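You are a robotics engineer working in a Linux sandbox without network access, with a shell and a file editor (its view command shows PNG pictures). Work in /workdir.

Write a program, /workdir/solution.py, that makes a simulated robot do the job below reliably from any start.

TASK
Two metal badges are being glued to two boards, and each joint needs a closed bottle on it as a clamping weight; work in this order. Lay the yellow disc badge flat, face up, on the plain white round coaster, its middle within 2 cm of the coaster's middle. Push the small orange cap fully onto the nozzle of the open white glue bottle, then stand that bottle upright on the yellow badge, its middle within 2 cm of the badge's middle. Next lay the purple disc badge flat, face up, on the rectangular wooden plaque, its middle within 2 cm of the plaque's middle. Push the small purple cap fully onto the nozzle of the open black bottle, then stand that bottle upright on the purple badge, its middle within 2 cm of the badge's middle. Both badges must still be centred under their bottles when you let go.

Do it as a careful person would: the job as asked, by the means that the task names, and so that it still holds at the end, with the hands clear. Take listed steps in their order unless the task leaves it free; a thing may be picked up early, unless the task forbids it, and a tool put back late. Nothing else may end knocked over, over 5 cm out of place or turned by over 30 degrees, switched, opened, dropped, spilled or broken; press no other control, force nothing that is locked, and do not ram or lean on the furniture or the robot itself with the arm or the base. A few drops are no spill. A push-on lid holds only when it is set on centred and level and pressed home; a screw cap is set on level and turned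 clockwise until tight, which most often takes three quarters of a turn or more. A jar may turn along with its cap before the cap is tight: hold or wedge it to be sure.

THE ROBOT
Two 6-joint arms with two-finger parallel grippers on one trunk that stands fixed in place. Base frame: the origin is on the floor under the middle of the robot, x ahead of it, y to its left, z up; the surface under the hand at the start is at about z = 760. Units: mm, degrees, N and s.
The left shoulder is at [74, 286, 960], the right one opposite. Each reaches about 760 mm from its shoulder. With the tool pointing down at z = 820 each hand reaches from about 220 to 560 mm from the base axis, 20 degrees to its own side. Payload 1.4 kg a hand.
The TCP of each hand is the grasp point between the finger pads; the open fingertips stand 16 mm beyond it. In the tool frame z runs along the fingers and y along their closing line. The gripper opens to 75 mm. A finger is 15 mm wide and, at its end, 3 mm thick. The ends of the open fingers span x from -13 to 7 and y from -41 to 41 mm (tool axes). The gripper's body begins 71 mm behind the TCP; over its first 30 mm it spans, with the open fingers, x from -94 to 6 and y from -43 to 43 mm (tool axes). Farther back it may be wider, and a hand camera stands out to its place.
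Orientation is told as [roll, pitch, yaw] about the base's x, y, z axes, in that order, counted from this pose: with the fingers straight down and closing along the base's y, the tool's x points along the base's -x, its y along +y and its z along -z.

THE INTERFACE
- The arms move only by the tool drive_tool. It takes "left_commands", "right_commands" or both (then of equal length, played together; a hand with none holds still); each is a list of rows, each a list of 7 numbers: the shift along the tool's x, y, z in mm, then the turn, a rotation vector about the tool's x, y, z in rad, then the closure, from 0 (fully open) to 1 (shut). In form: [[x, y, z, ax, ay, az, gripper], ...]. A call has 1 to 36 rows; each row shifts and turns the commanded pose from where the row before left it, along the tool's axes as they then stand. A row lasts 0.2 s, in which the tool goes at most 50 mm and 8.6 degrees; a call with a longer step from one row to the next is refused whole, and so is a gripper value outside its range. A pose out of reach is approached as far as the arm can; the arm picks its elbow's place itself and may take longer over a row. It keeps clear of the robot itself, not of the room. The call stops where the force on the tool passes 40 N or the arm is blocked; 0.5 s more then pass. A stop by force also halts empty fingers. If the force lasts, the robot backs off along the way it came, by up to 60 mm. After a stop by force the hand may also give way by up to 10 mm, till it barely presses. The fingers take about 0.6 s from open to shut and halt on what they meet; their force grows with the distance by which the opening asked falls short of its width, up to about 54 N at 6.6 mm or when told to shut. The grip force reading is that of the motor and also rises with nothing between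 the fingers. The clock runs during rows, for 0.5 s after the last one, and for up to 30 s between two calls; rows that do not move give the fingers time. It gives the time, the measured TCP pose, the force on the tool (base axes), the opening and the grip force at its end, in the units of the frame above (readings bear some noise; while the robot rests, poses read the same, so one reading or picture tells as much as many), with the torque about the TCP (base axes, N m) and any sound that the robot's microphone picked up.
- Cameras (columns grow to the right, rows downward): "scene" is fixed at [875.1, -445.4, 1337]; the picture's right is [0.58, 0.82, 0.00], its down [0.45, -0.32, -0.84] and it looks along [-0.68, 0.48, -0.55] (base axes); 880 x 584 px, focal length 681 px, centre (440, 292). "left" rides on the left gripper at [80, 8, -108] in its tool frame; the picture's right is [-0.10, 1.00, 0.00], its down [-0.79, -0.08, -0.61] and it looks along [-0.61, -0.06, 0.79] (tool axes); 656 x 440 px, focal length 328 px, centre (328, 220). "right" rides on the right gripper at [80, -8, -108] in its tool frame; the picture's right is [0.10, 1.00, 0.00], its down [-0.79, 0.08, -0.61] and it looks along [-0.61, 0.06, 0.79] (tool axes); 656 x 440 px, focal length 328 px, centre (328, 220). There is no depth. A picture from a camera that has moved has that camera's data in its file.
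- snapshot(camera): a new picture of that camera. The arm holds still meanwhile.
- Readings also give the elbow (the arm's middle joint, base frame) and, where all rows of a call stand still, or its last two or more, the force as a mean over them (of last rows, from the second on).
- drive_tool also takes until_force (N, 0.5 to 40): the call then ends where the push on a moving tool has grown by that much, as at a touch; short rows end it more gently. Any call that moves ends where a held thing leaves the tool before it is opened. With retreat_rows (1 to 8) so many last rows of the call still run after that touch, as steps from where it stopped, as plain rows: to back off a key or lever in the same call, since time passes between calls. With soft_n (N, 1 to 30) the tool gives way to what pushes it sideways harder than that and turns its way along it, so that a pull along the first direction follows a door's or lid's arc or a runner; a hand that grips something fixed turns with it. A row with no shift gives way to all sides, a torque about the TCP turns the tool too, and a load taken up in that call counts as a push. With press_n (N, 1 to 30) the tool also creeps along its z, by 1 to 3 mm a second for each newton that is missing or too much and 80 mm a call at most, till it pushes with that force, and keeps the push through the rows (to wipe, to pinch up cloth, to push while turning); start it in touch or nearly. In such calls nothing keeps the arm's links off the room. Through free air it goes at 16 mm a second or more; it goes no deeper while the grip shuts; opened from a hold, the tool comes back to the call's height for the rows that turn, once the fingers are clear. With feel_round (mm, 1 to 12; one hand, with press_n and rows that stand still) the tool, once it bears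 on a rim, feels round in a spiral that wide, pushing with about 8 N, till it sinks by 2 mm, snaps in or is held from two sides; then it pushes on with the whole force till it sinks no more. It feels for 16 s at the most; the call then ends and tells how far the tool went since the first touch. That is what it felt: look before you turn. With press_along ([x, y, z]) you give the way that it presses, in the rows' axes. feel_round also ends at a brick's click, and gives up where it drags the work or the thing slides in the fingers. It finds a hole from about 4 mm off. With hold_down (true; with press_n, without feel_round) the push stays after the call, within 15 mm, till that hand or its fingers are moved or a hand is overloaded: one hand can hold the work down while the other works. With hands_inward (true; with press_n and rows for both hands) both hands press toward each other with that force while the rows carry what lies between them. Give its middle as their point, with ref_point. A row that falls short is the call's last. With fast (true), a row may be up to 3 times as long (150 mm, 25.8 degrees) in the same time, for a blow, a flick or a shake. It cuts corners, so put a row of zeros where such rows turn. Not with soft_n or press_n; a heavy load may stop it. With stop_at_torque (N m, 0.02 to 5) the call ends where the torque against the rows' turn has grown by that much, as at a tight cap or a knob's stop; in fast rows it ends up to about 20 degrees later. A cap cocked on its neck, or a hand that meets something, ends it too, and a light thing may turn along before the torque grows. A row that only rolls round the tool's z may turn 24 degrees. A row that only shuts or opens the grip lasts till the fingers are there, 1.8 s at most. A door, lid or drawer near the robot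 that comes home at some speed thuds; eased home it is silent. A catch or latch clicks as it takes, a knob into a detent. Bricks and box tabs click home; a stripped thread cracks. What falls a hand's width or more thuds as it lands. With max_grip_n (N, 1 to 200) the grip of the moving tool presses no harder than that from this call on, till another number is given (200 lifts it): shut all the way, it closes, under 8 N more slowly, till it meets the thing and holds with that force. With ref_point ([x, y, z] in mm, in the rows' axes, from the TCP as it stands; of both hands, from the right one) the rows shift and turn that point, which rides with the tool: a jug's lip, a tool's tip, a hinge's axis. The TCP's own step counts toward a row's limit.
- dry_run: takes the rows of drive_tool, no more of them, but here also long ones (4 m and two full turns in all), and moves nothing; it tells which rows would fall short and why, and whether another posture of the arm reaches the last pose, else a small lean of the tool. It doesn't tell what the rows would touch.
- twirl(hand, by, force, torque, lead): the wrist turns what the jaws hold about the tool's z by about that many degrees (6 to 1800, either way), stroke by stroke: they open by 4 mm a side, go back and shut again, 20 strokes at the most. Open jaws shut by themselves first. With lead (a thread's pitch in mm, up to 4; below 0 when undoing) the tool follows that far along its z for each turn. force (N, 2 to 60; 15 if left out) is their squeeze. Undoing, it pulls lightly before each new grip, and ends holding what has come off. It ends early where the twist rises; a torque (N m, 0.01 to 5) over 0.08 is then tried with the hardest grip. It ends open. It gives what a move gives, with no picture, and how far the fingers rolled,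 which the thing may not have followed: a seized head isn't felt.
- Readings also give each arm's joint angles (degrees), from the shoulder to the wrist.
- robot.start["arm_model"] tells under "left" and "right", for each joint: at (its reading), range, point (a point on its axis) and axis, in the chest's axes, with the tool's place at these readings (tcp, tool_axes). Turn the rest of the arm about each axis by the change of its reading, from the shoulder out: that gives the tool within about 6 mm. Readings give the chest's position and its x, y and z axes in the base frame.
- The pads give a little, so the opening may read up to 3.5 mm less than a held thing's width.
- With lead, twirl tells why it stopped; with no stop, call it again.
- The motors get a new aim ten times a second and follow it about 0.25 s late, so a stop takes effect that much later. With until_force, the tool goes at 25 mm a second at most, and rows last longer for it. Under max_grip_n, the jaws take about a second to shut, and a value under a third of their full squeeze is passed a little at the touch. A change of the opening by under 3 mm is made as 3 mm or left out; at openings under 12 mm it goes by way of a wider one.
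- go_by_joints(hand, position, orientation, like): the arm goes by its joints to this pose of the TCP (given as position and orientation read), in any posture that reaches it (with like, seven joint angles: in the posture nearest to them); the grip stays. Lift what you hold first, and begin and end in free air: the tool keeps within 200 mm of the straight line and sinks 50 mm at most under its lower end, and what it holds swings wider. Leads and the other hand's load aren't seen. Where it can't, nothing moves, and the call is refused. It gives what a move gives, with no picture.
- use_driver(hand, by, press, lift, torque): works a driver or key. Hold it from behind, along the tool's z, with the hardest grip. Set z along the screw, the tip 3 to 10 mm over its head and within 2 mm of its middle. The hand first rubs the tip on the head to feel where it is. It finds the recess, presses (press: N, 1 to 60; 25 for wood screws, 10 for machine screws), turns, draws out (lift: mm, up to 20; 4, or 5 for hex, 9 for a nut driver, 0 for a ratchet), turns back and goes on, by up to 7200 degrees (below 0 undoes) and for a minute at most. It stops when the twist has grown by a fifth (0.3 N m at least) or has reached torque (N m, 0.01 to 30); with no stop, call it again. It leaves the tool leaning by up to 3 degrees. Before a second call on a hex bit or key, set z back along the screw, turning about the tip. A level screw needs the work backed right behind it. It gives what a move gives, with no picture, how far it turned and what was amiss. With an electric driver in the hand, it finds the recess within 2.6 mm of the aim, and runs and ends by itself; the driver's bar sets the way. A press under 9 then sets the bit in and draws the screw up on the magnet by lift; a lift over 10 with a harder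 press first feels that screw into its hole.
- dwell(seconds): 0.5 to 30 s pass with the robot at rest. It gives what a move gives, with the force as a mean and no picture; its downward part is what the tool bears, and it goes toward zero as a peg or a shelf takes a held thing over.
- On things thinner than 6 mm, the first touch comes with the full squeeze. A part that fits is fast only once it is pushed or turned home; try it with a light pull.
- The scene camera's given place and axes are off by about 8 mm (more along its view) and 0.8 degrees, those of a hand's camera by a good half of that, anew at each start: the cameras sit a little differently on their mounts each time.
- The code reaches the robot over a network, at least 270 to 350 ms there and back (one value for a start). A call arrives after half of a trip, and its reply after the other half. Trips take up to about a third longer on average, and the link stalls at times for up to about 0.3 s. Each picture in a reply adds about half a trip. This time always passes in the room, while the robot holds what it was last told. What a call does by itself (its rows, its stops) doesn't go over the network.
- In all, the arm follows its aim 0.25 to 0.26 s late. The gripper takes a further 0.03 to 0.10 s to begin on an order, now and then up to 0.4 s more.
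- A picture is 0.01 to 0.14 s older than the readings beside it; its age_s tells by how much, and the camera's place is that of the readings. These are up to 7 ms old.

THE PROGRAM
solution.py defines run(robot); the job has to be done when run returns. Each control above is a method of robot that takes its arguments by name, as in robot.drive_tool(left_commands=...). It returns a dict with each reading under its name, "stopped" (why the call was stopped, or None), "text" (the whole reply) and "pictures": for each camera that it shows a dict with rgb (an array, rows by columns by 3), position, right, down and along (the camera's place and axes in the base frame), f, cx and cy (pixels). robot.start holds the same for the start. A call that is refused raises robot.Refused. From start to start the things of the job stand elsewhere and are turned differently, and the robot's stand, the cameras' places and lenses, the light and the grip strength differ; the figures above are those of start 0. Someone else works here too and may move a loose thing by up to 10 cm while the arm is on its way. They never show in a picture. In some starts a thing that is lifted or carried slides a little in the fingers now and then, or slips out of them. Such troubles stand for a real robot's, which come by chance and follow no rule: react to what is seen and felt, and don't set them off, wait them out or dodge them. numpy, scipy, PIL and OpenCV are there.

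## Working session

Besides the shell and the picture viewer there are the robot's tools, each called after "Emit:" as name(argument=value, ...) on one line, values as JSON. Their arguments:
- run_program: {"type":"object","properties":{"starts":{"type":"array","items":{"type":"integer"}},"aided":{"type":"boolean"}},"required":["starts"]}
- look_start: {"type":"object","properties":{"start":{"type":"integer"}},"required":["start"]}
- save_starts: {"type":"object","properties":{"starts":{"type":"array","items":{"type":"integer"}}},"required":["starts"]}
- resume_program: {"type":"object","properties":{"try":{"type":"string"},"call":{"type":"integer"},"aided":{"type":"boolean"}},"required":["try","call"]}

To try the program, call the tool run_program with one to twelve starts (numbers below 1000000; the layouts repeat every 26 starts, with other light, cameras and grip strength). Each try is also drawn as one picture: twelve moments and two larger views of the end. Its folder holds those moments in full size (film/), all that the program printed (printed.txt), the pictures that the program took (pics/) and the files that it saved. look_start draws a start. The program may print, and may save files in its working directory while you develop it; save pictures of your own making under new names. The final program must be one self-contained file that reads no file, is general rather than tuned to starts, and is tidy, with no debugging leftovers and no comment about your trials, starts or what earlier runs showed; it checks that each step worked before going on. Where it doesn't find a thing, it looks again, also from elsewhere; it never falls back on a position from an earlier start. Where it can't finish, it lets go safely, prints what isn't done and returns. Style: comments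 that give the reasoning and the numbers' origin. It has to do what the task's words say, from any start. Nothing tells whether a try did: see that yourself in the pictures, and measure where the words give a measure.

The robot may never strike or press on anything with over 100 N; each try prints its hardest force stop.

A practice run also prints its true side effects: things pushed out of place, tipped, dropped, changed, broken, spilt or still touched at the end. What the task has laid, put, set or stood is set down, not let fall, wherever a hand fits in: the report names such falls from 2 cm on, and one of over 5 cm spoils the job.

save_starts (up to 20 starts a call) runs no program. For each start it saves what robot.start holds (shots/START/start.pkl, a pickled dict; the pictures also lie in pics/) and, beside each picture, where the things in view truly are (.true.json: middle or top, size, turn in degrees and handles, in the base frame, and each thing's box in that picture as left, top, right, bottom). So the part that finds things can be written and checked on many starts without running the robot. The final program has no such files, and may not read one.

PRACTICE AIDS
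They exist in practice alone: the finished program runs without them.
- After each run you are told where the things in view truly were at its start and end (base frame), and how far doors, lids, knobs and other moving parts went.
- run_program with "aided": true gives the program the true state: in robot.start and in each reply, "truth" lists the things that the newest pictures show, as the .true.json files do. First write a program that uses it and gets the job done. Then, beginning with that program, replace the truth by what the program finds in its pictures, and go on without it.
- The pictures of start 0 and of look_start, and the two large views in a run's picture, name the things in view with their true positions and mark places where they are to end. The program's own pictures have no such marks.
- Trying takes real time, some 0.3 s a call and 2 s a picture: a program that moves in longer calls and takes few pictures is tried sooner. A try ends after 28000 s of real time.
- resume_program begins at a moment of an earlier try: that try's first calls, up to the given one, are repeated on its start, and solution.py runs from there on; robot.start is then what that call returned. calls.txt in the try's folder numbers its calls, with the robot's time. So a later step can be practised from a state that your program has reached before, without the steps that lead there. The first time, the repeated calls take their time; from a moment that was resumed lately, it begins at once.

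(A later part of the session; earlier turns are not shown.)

```bash
cd /workdir; cat src/b_vision.py
```

```text
# ------------------------------------------------------------------ pictures

# From red, green and blue to brightness, red over green and green over blue.
TONES = np.float32([[0, 1, 0], [1, -1, 1], [0, 0, -1]])


def sample(image, pixels):
    """The image's values at pixel positions of any array shape."""
    grid = pixels.reshape(-1, 2).astype(np.float32)
    count = len(grid)
    grid = np.pad(grid, ((0, -count % 1024), (0, 0))).reshape(-1, 1024, 2)   # remap takes short rows only
    values = cv2.remap(image, grid, None, cv2.INTER_LINEAR, borderMode=cv2.BORDER_REPLICATE)
    return values.reshape(-1, *image.shape[2:])[:count].reshape(*pixels.shape[:-1], *image.shape[2:])


def within(polygon, pixels):
    sides = np.roll(polygon, -1, 0) - polygon
    outward = np.c_[sides[:, 1], -sides[:, 0]]
    return (pixels @ outward.T < (polygon * outward).sum(1)).all(1)


class View:
    """One picture, with the pose that its camera is believed to have had."""

    def __init__(self, picture, pose):
        self.pose, self.focal = pose, picture["f"]
        self.centre = np.array([picture["cx"], picture["cy"]]) - 0.5
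        self.smooth = cv2.GaussianBlur(picture["rgb"].astype(np.float32), (0, 0), 0.7)
        self.size = np.array(self.smooth.shape[1::-1])
        self.classes = {}

    def sort_colours(self):
        """Grade each pixel from 0 to 1 for each colour class.

        The wood of the table serves as the white balance; floor and walls are left
        out, as warm light makes them look alike.  Each ramp lies about midway
        between the measured tones of a thing and of what it could be mistaken for."""
        image = self.tones = np.log(self.smooth + 6) @ TONES      # exposure and colour cast only add constants here
        table = block(np.linspace(*WORK_AREA[:2], 6), np.linspace(*WORK_AREA[2:], 12), (TABLE_Z,))
        on_table = np.isfinite(self.cover([table], 0)[::4, ::4])
        tones = image[::4, ::4][on_table | (on_table.mean() < 0.02)]      # with next to no table in sight, all
        wood = np.array([0, 0.33, 0.64])      # its tones in average light
        for spread in (0.27, 0.2, 0.15):
            near = np.hypot(2 * (tones[:, 1] - wood[1]), tones[:, 2] - wood[2]) < spread
            wood = np.median(tones[near] if near.any() else tones, axis=0)
        light, red, yellow = np.moveaxis(image - np.float32(wood), 2, 0)
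        grey = -red - yellow          # 0 for wood, 0.4 for plaque and labels, 0.75 for white
        plain = ramp(yellow, -0.8, -0.65) * ramp(red, -0.5, -0.36) * ramp(red, 0.02, -0.04)
        pale = plain * ramp(grey, 0.13, 0.28) * ramp(light, -0.95, -0.65)
        self.classes = {
            "yellow": (ramp(yellow - 2 * red, 0.25, 0.5) * ramp(red, 0.12, 0.03) * ramp(red, -0.36, -0.26)
                       * ramp(light, -0.8, -0.5)),
            "orange": ramp(red, 0.18, 0.32) * ramp(yellow, -0.35, -0.15),
            "purple": ramp(yellow, -0.55, -0.75) * ramp(red, -0.24, -0.12) * ramp(red, 0.4, 0.28),
            "white": plain * ramp(grey, 0.45, 0.6) * ramp(light, -0.5, -0.2),
            "beige": pale * ramp(grey, 0.68, 0.56),
            "pale": pale,
            "dark": ramp(light, -0.35, -0.7) * ramp(red, 0.25, 0.12),
        }
        self.classes["milky"] = pale * (1 - self.classes["dark"])      # no pixel may speak for both bottles
        self.classes["label"] = np.maximum(pale, self.classes["dark"])
        self.classes["wood"] = ramp(np.hypot(1.5 * red, yellow), 0.42, 0.28) * ramp(light, -1.0, -0.7)

    def project(self, points):
        """Pixels and depths of points."""
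        local = (points - self.pose.p) @ self.pose.axes
        depth = local[..., 2]
        return self.focal * local[..., :2] / np.maximum(depth, 5)[..., None] + self.centre, depth

    def gradient(self, points, normals):
        """How many pixels each point's image moves along its normal per mm of shift."""
        local = (points - self.pose.p) @ self.pose.axes
        along = -(normals * local[:, :2]).sum(1) / local[:, 2]
        return (self.focal / local[:, 2:] * np.c_[normals, along]) @ self.pose.axes.T

    def cover(self, parts, margin):
        """The depth from which these convex parts hide what lies behind, per pixel."""
        cover = np.full(self.size[::-1], np.inf, np.float32)
        for part in sorted(parts, key=lambda part: -self.project(part)[1].min()):
            pixels, depth = self.project(part)
            if depth.max() > 5:
                hull = cv2.convexHull(np.clip(pixels, -2e4, 2e4).astype(np.int32))
                cv2.fillConvexPoly(cover, hull, float(depth.min()))
                cv2.polylines(cover, [hull], True, float(depth.min()), 2 * margin + 1)
        return cover

    def grazing(self):
        """A cover for the lines of sight that fall by less than 18 degrees."""
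        across, down, along = self.pose.axes[2]
        x, y = ((np.arange(size) - centre) / self.focal for size, centre in zip(self.size, self.centre))
        fall = -(across * x + down * y[:, None] + along) / np.sqrt(1 + x ** 2 + y[:, None] ** 2)
        return np.where(fall < np.sin(np.radians(18)), 0, np.inf).astype(np.float32)

    def visible(self, points, cover):
        pixels, depth = self.project(points)
        inside = ((pixels > 3) & (pixels < self.size - 4)).all(-1) & (depth > 15)
        column, row = np.moveaxis(np.clip(pixels, 0, self.size - 1).astype(int), -1, 0)
        return pixels, inside & (depth < cover[row, column])

    def outline(self, parts):
        """Points 2.5 px apart on the outline of convex parts, and its outward normals."""
        hulls = []
        for part in parts:
            pixels, depth = self.project(part)
            if depth.min() < 15:
                return np.zeros((0, 3)), np.zeros((0, 2))
            corners = cv2.convexHull(pixels.astype(np.float32), returnPoints=False)[:, 0]
            hulls.append((part[corners], pixels[corners]))
        points, normals = [], []
        for corners, pixels in hulls:
            sides = np.roll(pixels, -1, 0) - pixels
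            lengths = np.linalg.norm(sides, axis=1) + 1e-9
            starts = np.r_[0, np.cumsum(lengths)]
            way = np.arange(0, starts[-1], max(2.5, starts[-1] / 300))
            side = np.searchsorted(starts, way, side="right") - 1
            part = ((way - starts[side]) / lengths[side])[:, None]
            point = corners[side] * (1 - part) + np.roll(corners, -1, 0)[side] * part
            normal = np.c_[sides[side, 1], -sides[side, 0]] / lengths[side, None]
            outer = np.ones(len(way), bool)
            for _, other in hulls:
                if other is not pixels:
                    outer &= ~within(other, self.project(point)[0] + normal)
            points.append(point[outer])
            normals.append(normal[outer])
        return np.vstack(points), np.vstack(normals)

    def contrast(self, pixels, normals, gap):
        """From 0 to 1: whether the tones differ between `gap` pixels inside an outline and as far outside."""
        inner, outer = (sample(self.tones, pixels + side * gap * normals) for side in (-1, 1))
        return ramp(np.linalg.norm(inner - outer, axis=-1), 0.04, 0.2)

    def edges(self, pixels, normals, reach, dark_inside=False):
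        """The offset along each normal of the best edge within reach, and its strength."""
        steps = np.arange(-reach - 1.5, reach + 1.6, 0.5)
        line = pixels[:, None] + normals[:, None] * steps[:, None]
        if dark_inside:
            profile = sample(self.smooth, line).mean(2)
            jump = (profile[:, 4:] - profile[:, :-4]) / 60
        else:
            beside = normals[:, None, ::-1] * [-1, 1]
            profile = sum(sample(self.smooth, line + k * beside) for k in (-1, 0, 1)) / 3
            # Contrast is taken relative to the line's mean; the 60 keeps dark channels' noise down.
            profile = profile / (profile.mean(1, keepdims=True) + 60) @ TONES * [1.3, 1.6, 1.4]
            jump = np.linalg.norm(profile[:, 4:] - profile[:, :-4], axis=2)
        steps = steps[2:-2]
        best = np.clip((jump * np.exp(-0.5 * (steps / reach) ** 2)).argmax(1), 1, len(steps) - 2)
        before, peak, after = (jump[np.arange(len(best)), best + k] for k in (-1, 0, 1))
        fraction = np.clip(0.5 * (before - after) / np.minimum(before - 2 * peak + after, -1e-6), -1, 1)
        return steps[best] + 0.5 * fraction, peak


EDGE_NOISE = 1.0     # px; edges are found to 0.3 px, but neighbours err alike


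def fit_outline(view, outline, guess, spread, cover, reach, dark_inside=False):
    """Move a body from its guessed pose until `outline(view, pose)` lies on edges of the picture.

    `spread` is how far it may shift (3 values) and turn (3).  The result tells
    which share of the outline is in sight and which share of that has an edge."""
    change = np.zeros(6)
    for reach in (reach, reach, 0.7 * reach, max(0.5 * reach, 2.0), 2.0, 2.0):
        pose = guess.moved(change[:3], change[3:])
        points, normals = outline(view, pose)
        pixels, seen = view.visible(points, cover)
        if seen.sum() < 8:
            return None
        points, normals, pixels = points[seen], normals[seen], pixels[seen]
        offsets, strength = view.edges(pixels, normals, reach, dark_inside)
        gradient = view.gradient(points, normals)
        slope = np.c_[gradient, np.cross(points - pose.p, gradient)]
        step = np.zeros(6)
        for _ in range(4):
            misses = offsets - slope @ step
            weights = ramp(strength, 0.03, 0.25) / (1 + (4 * misses / reach) ** 2) / EDGE_NOISE ** 2
            stiffness = slope.T @ (slope * weights[:, None]) + np.diag(spread ** -2.0)
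            step = np.linalg.solve(stiffness, slope.T @ (weights * offsets) - change / spread ** 2)
        change += step
    misses = offsets - slope @ step
    return SimpleNamespace(
        pose=guess.moved(change[:3], change[3:]), change=change, seen=seen.mean(),
        support=np.mean((np.abs(misses) < 1.0) & (strength > 0.08)),
        points=pose.inverse().carry(points), normals=normals, weights=weights,
        targets=pixels + normals * offsets[:, None])


# Points that should show a colour class, or (not `inside`) should not; `unseen` is what hidden ones count for.
Probes = namedtuple("Probes", "colour points inside unseen", defaults=(True, 0.0))


def probes(thing, pose, camera):
    """Groups of points on a thing and around it, by whose colours it can be told."""
    around = np.linspace(0, 2 * np.pi, 12, endpoint=False)
    circle = np.c_[np.cos(around), np.sin(around), 0 * around]
    sight = pose.inverse().carry(camera)
    front = sight * [1, 1, 0] / max(length(sight[:2]), 1e-6)

    def sheet(offsets, heights, bulge=0.0):
        """Points of the plane through the thing's axis that faces the camera, or of one in front of it."""
        return block(offsets, (bulge,), heights) @ np.array([np.cross(UP, front), front, UP])

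    if thing.kind == "plaque":
        frame = np.vstack([block((-1, -0.4, 0.4, 1), (-1, 1), (0,)), block((-1, 1), (-0.4, 0.4), (0,))])
        groups = [Probes(thing.colour, np.vstack([frame * [55, 35, 0], frame[::2] * [30, 20, 0]]) + 14 * UP)]
        beside = frame * [78, 58, 0] + 7 * UP
    elif thing.kind in ("badge", "coaster"):
        radius = SHAPES[thing.kind][0][0, 0]
        groups = [Probes(thing.colour, np.vstack([0.8 * circle, 0.45 * circle[::2]]) * radius + 4 * UP)]
        beside = circle * (1.1 * radius + 6) + 3 * UP
    elif thing.kind == "cap":
        groups = [Probes(thing.colour, sheet((-4.5, 0, 4.5), (3, 10, 17, 24)))]
        beside = np.vstack([sheet((-13, 13), (3, 10, 17, 24)), sheet((0,), (-22, 48))])
    else:
        # Both bottles wear a pale label.  Their own colour shows at shoulder and collar, or from behind at the foot.
        # From close by, the outline of the top tells enough, and the label may be out of the picture.
        top = np.vstack([sheet((-16, 0, 16), (92, 100)), sheet((0,), (108, 117), bulge=10)])
        from_behind, unseen = sight[2] < 92 - length(sight[:2]) / 2, 0.7 * (length(sight - COLLAR_Z * UP) < 230)
        groups = [Probes("label", sheet((-17, 0, 17), (8, 30, 50, 70)), unseen=unseen),
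                  Probes("pale", sheet((-16, 16), (36, 50, 64), bulge=12), unseen=unseen),
                  Probes(thing.colour, sheet((-16, 0, 16), (6, 12)) if from_behind else top)]
        beside = np.vstack([sheet((-31, 31), (8, 30, 50, 70, 92)), sheet((-22, 22), (140,))])
    return [group._replace(points=pose.carry(group.points)) for group in groups + [Probes(thing.colour, beside, False)]]


def colour_scores(view, groups, shifts, cover):
    """How well the probes match when shifted by each of `shifts`, from 0 to 1."""
    inner, outer = np.ones(len(shifts)), np.zeros(len(shifts))
    for colour, points, inside, unseen in groups:
        pixels, seen = view.visible(shifts[:, None] + points, cover)
        short = np.maximum(len(points) / 2 - seen.sum(1), 0)      # half of a group may speak for all of it
        mean = ((sample(view.classes[colour], pixels) * seen).sum(1) + unseen * short) / (seen.sum(1) + short)
        if inside:
            inner = np.minimum(inner, mean)
        else:
            outer = mean
    return inner * (1 - 0.8 * outer)


def wrong_way_round(view, pose):
    """Whether a cap shows its mouth where this pose has its closed top, or the other way round."""
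    sight = pose.inverse().carry(view.pose.p)
    top_shows = sight[2] > CAP[:, 2].mean()
    end = CAP[:, 2].max() * top_shows
    pixels, seen = view.visible(pose.carry(lathe(*[(radius, end) for radius in (1.5, 3, 4.5, 6.8)])), view.robot)
    if not seen.all() or abs(sight[2] - end) < 0.4 * length(sight):
        return False
    light = np.log(sample(view.smooth, pixels).mean(1) + 6).reshape(4, -1)
    # Measured against the rim, a closed top is darker by under 0.15 and a mouth by over 0.6.
    return top_shows == (np.median(light[3]) - np.percentile(light[:3], 25) > 0.38)
```

```bash
cd /workdir; cat src/c_world.py
```

```text
# ---------------------------------------------------- what is known to be where

MOVED_AT_MOST = 130.0    # someone may move a thing by 10 cm
CLEAR_OUTLINE = 0.85     # the share of an outline that has edges; more than a look-alike can supply
ANYWHERE = 700.0         # a search this wide covers the work area

# Offsets of the joints explain an arm's error up to a rest of this size (mm, rad),
# which is another one once the joints have turned by about POSTURE_SCALE.
POSTURE_REST = np.array([2.5] * 3 + [0.009] * 3)
POSTURE_SCALE = np.radians(50)


def best_of(*matches):
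    return max(filter(None, matches), key=lambda match: match.merit, default=None)


class World:
    """A Kalman filter over the cameras' pose errors and each thing's x, y and heading.

    A camera's error is a shift and a turn; for a hand, six joint offsets follow,
    from which its error in another posture is foreseen."""

    def __init__(self):
        self.slots = {"left": 0, "right": 12, "scene": 24}
        self.things = {name: Thing(name, 30 + 3 * i) for i, name in enumerate(THINGS)}
        self.state = np.zeros(30 + 3 * len(THINGS))
        # The scene camera is said to be off by 8 mm and 0.8 degrees.
        self.variance = np.diag(np.r_[np.zeros(24), [7.0] * 3, [0.01] * 3, [100.0, 100.0, 1.0] * len(THINGS)] ** 2)

    def add_arm(self, hand, slope):
        """A hand is said to be off by "some millimetres and mostly 2 to 6 degrees"."""
        span = slice(self.slots[hand], self.slots[hand] + 12)
        causes = np.vstack([np.eye(6), np.linalg.inv(slope)]) * ([6.0] * 3 + [0.045] * 3)
        self.variance[span, span] = causes @ causes.T
        self.doubt(span.start, POSTURE_REST)

    def foresee(self, hand, before, after, travel, arrived=False):
        """A hand's error after its joints have turned by `travel`, given the arm's two slopes."""
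        slot, keep = self.slots[hand], np.exp(-travel / POSTURE_SCALE)
        step = np.eye(len(self.state))
        step[slot:slot + 6, slot:slot + 12] = np.c_[keep * np.eye(6), after - keep * before]
        state = step @ self.state
        if arrived:
            self.state, self.variance = state, step @ self.variance @ step.T
            self.doubt(slot, POSTURE_REST * np.sqrt(1 - keep ** 2))
        return state[slot:slot + 6]

    def error(self, camera):
        return self.state[self.slots[camera]:][:6]

    def offsets(self, hand):
        return self.state[self.slots[hand] + 6:][:6]

    def corrected(self, camera, read):
        return read.moved(self.error(camera)[:3], self.error(camera)[3:])

    def doubt(self, slot, spread):
        index = np.arange(slot, slot + len(spread))
        self.variance[index, index] += np.square(spread)

    def spread(self, slot, count):
        return np.sqrt(np.diag(self.variance)[slot:slot + count])

    def place(self, thing):
        return self.state[thing.slot:thing.slot + 2].copy()

    def heading(self, thing):
        return self.state[thing.slot + 2]

    def pose(self, thing):
        return thing.resting(*self.state[thing.slot:thing.slot + 3], thing.tip, thing.floor)

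    def standing(self):
        return [thing for thing in self.things.values() if thing.known and thing.loose()]

    def obstacles(self):
        """What a hand must keep clear of; a bottle that is lost from sight may still be where it was."""
        return [thing for thing in self.things.values()
                if thing.loose() and (thing.known or thing.kind == "bottle" and thing.last_seen is not None)]

    def put(self, thing, place, heading=0.0, tip=0.0, spread=40.0):
        """Give a thing a new place, of which the filter is to know nothing else."""
        span = slice(thing.slot, thing.slot + 3)
        self.state[span] = *place, heading
        self.variance[span, :] = self.variance[:, span] = 0
        self.doubt(thing.slot, [spread, spread, 0.5])
        thing.known, thing.tip = True, tip
        thing.floor = self.floor_at(place, thing)

    def lose(self, thing, place, stray=MOVED_AT_MOST):
        thing.known, thing.last_seen, thing.stray = False, np.array(place), stray
        self.state[thing.slot:thing.slot + 2] = place

    def reverse(self, thing):
        """Swap a thing's two ends."""
        if thing.tip == LYING:
            self.state[thing.slot + 2] += np.pi
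        else:
            thing.tip = UPSIDE_DOWN - thing.tip

    def distance(self, thing, points):
        """The level distance of points from a thing's footprint; below 0 inside."""
        x, y, heading = self.state[thing.slot:thing.slot + 3]
        local = (np.asarray(points)[..., :2] - [x, y]) @ turn(heading * UP)[:2, :2]
        if thing.kind == "plaque" or thing.tip == LYING:
            beyond = np.abs(local) - ([thing.height / 2, thing.radius] if thing.tip else [65, 45])
            return np.linalg.norm(np.maximum(beyond, 0), axis=-1) + np.minimum(beyond.max(-1), 0)
        return np.linalg.norm(local, axis=-1) - thing.radius

    def carriers(self, thing):
        """What a thing may come to rest on.  A cap that slips over an open bottle stays on its nozzle."""
        kinds = {"coaster": (), "plaque": (), "badge": ("coaster", "plaque"), "bottle": ("coaster", "plaque", "badge"),
                 "cap": ("coaster", "plaque", "badge") + ("bottle",) * thing.touched}[thing.kind]
        return [other for other in self.standing() if other.kind in kinds and not other.cap and not other.tip]

    def floor_at(self, places, thing):
        """The height at which a thing would rest at a place, or at each of many."""
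        # The nozzle takes up a bottle's innermost 8 mm.
        seats = [other.seat() * (self.distance(other, places) < (8 - other.radius if other.kind == "bottle" else 0))
                 for other in self.carriers(thing)]
        return np.max([np.full(np.shape(places)[:-1], TABLE_Z)] + seats, axis=0)

    def absorb(self, view, matches):
        """Update the filter from matched outlines, dropping from `matches` those that it doesn't believe."""
        slot, moved = self.slots[view.camera], []

        def solve(variance):
            prior, state = np.linalg.inv(variance), self.state.copy()
            for _ in range(4):
                carrier = view.read.moved(state[slot:slot + 3], state[slot + 3:slot + 6])
                view.pose = carrier * view.mount
                stiffness, pull = prior.copy(), prior @ (self.state - state)
                cost = (self.state - state) @ pull
                for thing, match in matches.items():
                    x, y, heading = state[thing.slot:thing.slot + 3]
                    points = thing.resting(x, y, heading, thing.tip, thing.floor).carry(match.points)
                    misses = ((match.targets - view.project(points)[0]) * match.normals).sum(1)
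                    gradient = view.gradient(points, match.normals)
                    slope = np.zeros((len(points), len(state)))
                    slope[:, slot:slot + 6] = -np.c_[gradient, np.cross(points - carrier.p, gradient)]
                    slope[:, thing.slot:thing.slot + 2] = gradient[:, :2]
                    if thing.kind == "plaque" or thing.tip == LYING:
                        slope[:, thing.slot + 2] = np.cross(points - [x, y, 0], gradient)[:, 2]
                    stiffness += slope.T @ (slope * match.weights[:, None])
                    pull += slope.T @ (match.weights * misses)
                    cost += match.weights @ misses ** 2
                state += np.linalg.solve(stiffness, pull)
            return cost, state, stiffness

        def freed(thing):
            variance = self.variance.copy()
            variance[thing.slot + np.arange(3), thing.slot + np.arange(3)] += np.square([60, 60, 0.5])
            return variance

        for thing in matches:
            self.doubt(thing.slot, [0.4, 0.4, 0.003])      # what the shapes are off by; keeps the filter humble
        cost, state, stiffness = solve(self.variance)
        # A thing has been moved if letting it go explains the picture far better (5 sigma).
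        # But an outline that is seen only in part has more likely caught on a false edge.
        while cost > 25 and len(moved) < len(matches):
            costs = {thing: solve(freed(thing))[0] for thing in matches if thing not in moved}
            thing = min(costs, key=costs.get)
            if cost - costs[thing] < 25:
                break
            if matches[thing].seen * matches[thing].support > 0.65:
                moved.append(thing)
                self.variance = freed(thing)
            else:
                del matches[thing]
            cost, state, stiffness = solve(self.variance)
        variance = np.linalg.inv(stiffness)
        self.state, self.variance = state, (variance + variance.T) / 2
        view.pose = self.corrected(view.camera, view.read) * view.mount

    def find(self, view, thing, cover, middle, radius, tip, floor=None):
        """Search one floor round `middle` by colour, then prove the best places by their outline.

        If no floor is given, the thing is taken to be turned and raised as it was."""
        step = max(3.0, min(thing.radius / 3, 8.0))
        offsets = np.arange(-radius, radius + step, step)
        grid = np.stack(np.meshgrid(offsets, offsets), -1).reshape(-1, 2)
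        grid = grid[np.hypot(*grid.T) <= radius + step] + middle
        grid = grid[thing.in_work_area(grid)]
        headings = [self.heading(thing)]
        if floor is None:
            floor = thing.floor
        else:
            grid = grid[self.floor_at(grid, thing) == floor]
            for place in thing.ruled_out:
                grid = grid[np.hypot(*(grid - place).T) > 12]
            if thing.kind == "plaque" or tip:
                headings = np.arange(0, 2 * np.pi if tip and thing.kind == "bottle" else np.pi, np.pi / 12)
        groups = [probes(thing, thing.resting(*middle, heading, tip, floor), view.pose.p) for heading in headings]
        # A few probes sort out most places cheaply.
        few = groups[0][0]._replace(points=np.vstack([turned[0].points[::4] for turned in groups[::4]]))
        shifts = np.c_[grid - middle, np.zeros(len(grid))]
        keep = colour_scores(view, [few], shifts, cover) > 0.1 if len(grid) else []
        if not np.any(keep):
            return None
        grid, shifts = grid[keep], shifts[keep]
        scores = np.array([colour_scores(view, group, shifts, cover) for group in groups])
        best = None
        for _ in range(4):
            turned, spot = np.unravel_index(scores.argmax(), scores.shape)
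            if scores[turned, spot] < (0.9 * best.colour if best and best.support > CLEAR_OUTLINE else 0.25):
                break
            # The middle of the plateau round the peak is steadier than the peak.
            near = np.hypot(*(grid - grid[spot]).T) < 1.5 * thing.radius
            place = grid[near & (scores[turned] > 0.9 * scores[turned, spot])].mean(0)
            scores[np.ix_(np.cos(np.subtract(headings, headings[turned])) > 0.5, near)] = 0
            match = self.prove(view, thing, cover, place, headings[turned], tip, 1.2 * step)
            if thing.kind == "bottle" and not (match and match.support > CLEAR_OUTLINE):
                best = best_of(best, self.prove_nearby(view, thing, cover, place, headings[turned], tip, floor))
            best = best_of(best, match)
        return best

    def prove_nearby(self, view, thing, cover, place, heading, tip, floor):
        """A bottle's colours can miss its place by 2 cm: prove it where, that far round, most edges agree."""
        steps = np.arange(-21, 22, 3)
        shifts, tries = block(steps, steps, (0,)), []
        for heading in heading + np.radians(np.arange(-24, 25, 4) if tip else [0]):
            pose = thing.resting(*place, heading, tip, floor)
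            points, normals = (array[::4] for array in thing.outline(view, pose))
            pixels, seen = view.visible(shifts[:, None] + points, cover)
            if seen.any():
                gap = max(2, 2 * view.focal / length(pose.p - view.pose.p))      # 2 mm covers the steps
                shares = (view.contrast(pixels, normals, gap) * seen).sum(1) / np.maximum(seen.sum(1), len(points) / 2)
                tries.append((shares.max(), heading, *(place + shifts[shares.argmax(), :2])))
        share, heading, *place = max(tries, default=(0, 0))
        return self.prove(view, thing, cover, np.array(place), heading, tip, 4) if share > 0.6 else None

    def prove(self, view, thing, cover, place, heading, tip, miss):
        """Fit the thing's outline at a place that is good to `miss` mm; None if it isn't there."""
        guess = thing.resting(*place, heading, tip, self.floor_at(place, thing))
        away, camera_spread = length(guess.p - view.pose.p), self.spread(self.slots[view.camera], 6)
        tilt = camera_spread[3:5].max() + 0.005
        spread = np.array([15, 15, 1 + camera_spread[2] + away * tilt, tilt, tilt, 0.2])
        match = fit_outline(view, thing.outline, guess, spread, cover, np.clip(miss * view.focal / away, 3, 12))
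        if match is None:
            return None
        match.colour = colour_scores(view, probes(thing, match.pose, view.pose.p), np.zeros((1, 3)), cover)[0]
        match.merit = match.colour * match.support ** 2 * np.sqrt(match.seen)
        match.tip, match.heading = tip, heading + match.change[5]
        match.place = (thing.middle(match.pose) if tip else match.pose.p)[:2]
        plausible = (thing.in_work_area(match.place) and (np.abs(match.change / spread) < 3.5).all()
                     and match.seen > 0.4 and match.support > 0.6)
        # Shadows and sheen spoil colours, so a clear outline needs less of them.
        return match if plausible and match.colour > (0.2 if match.support > CLEAR_OUTLINE else 0.35) else None
```

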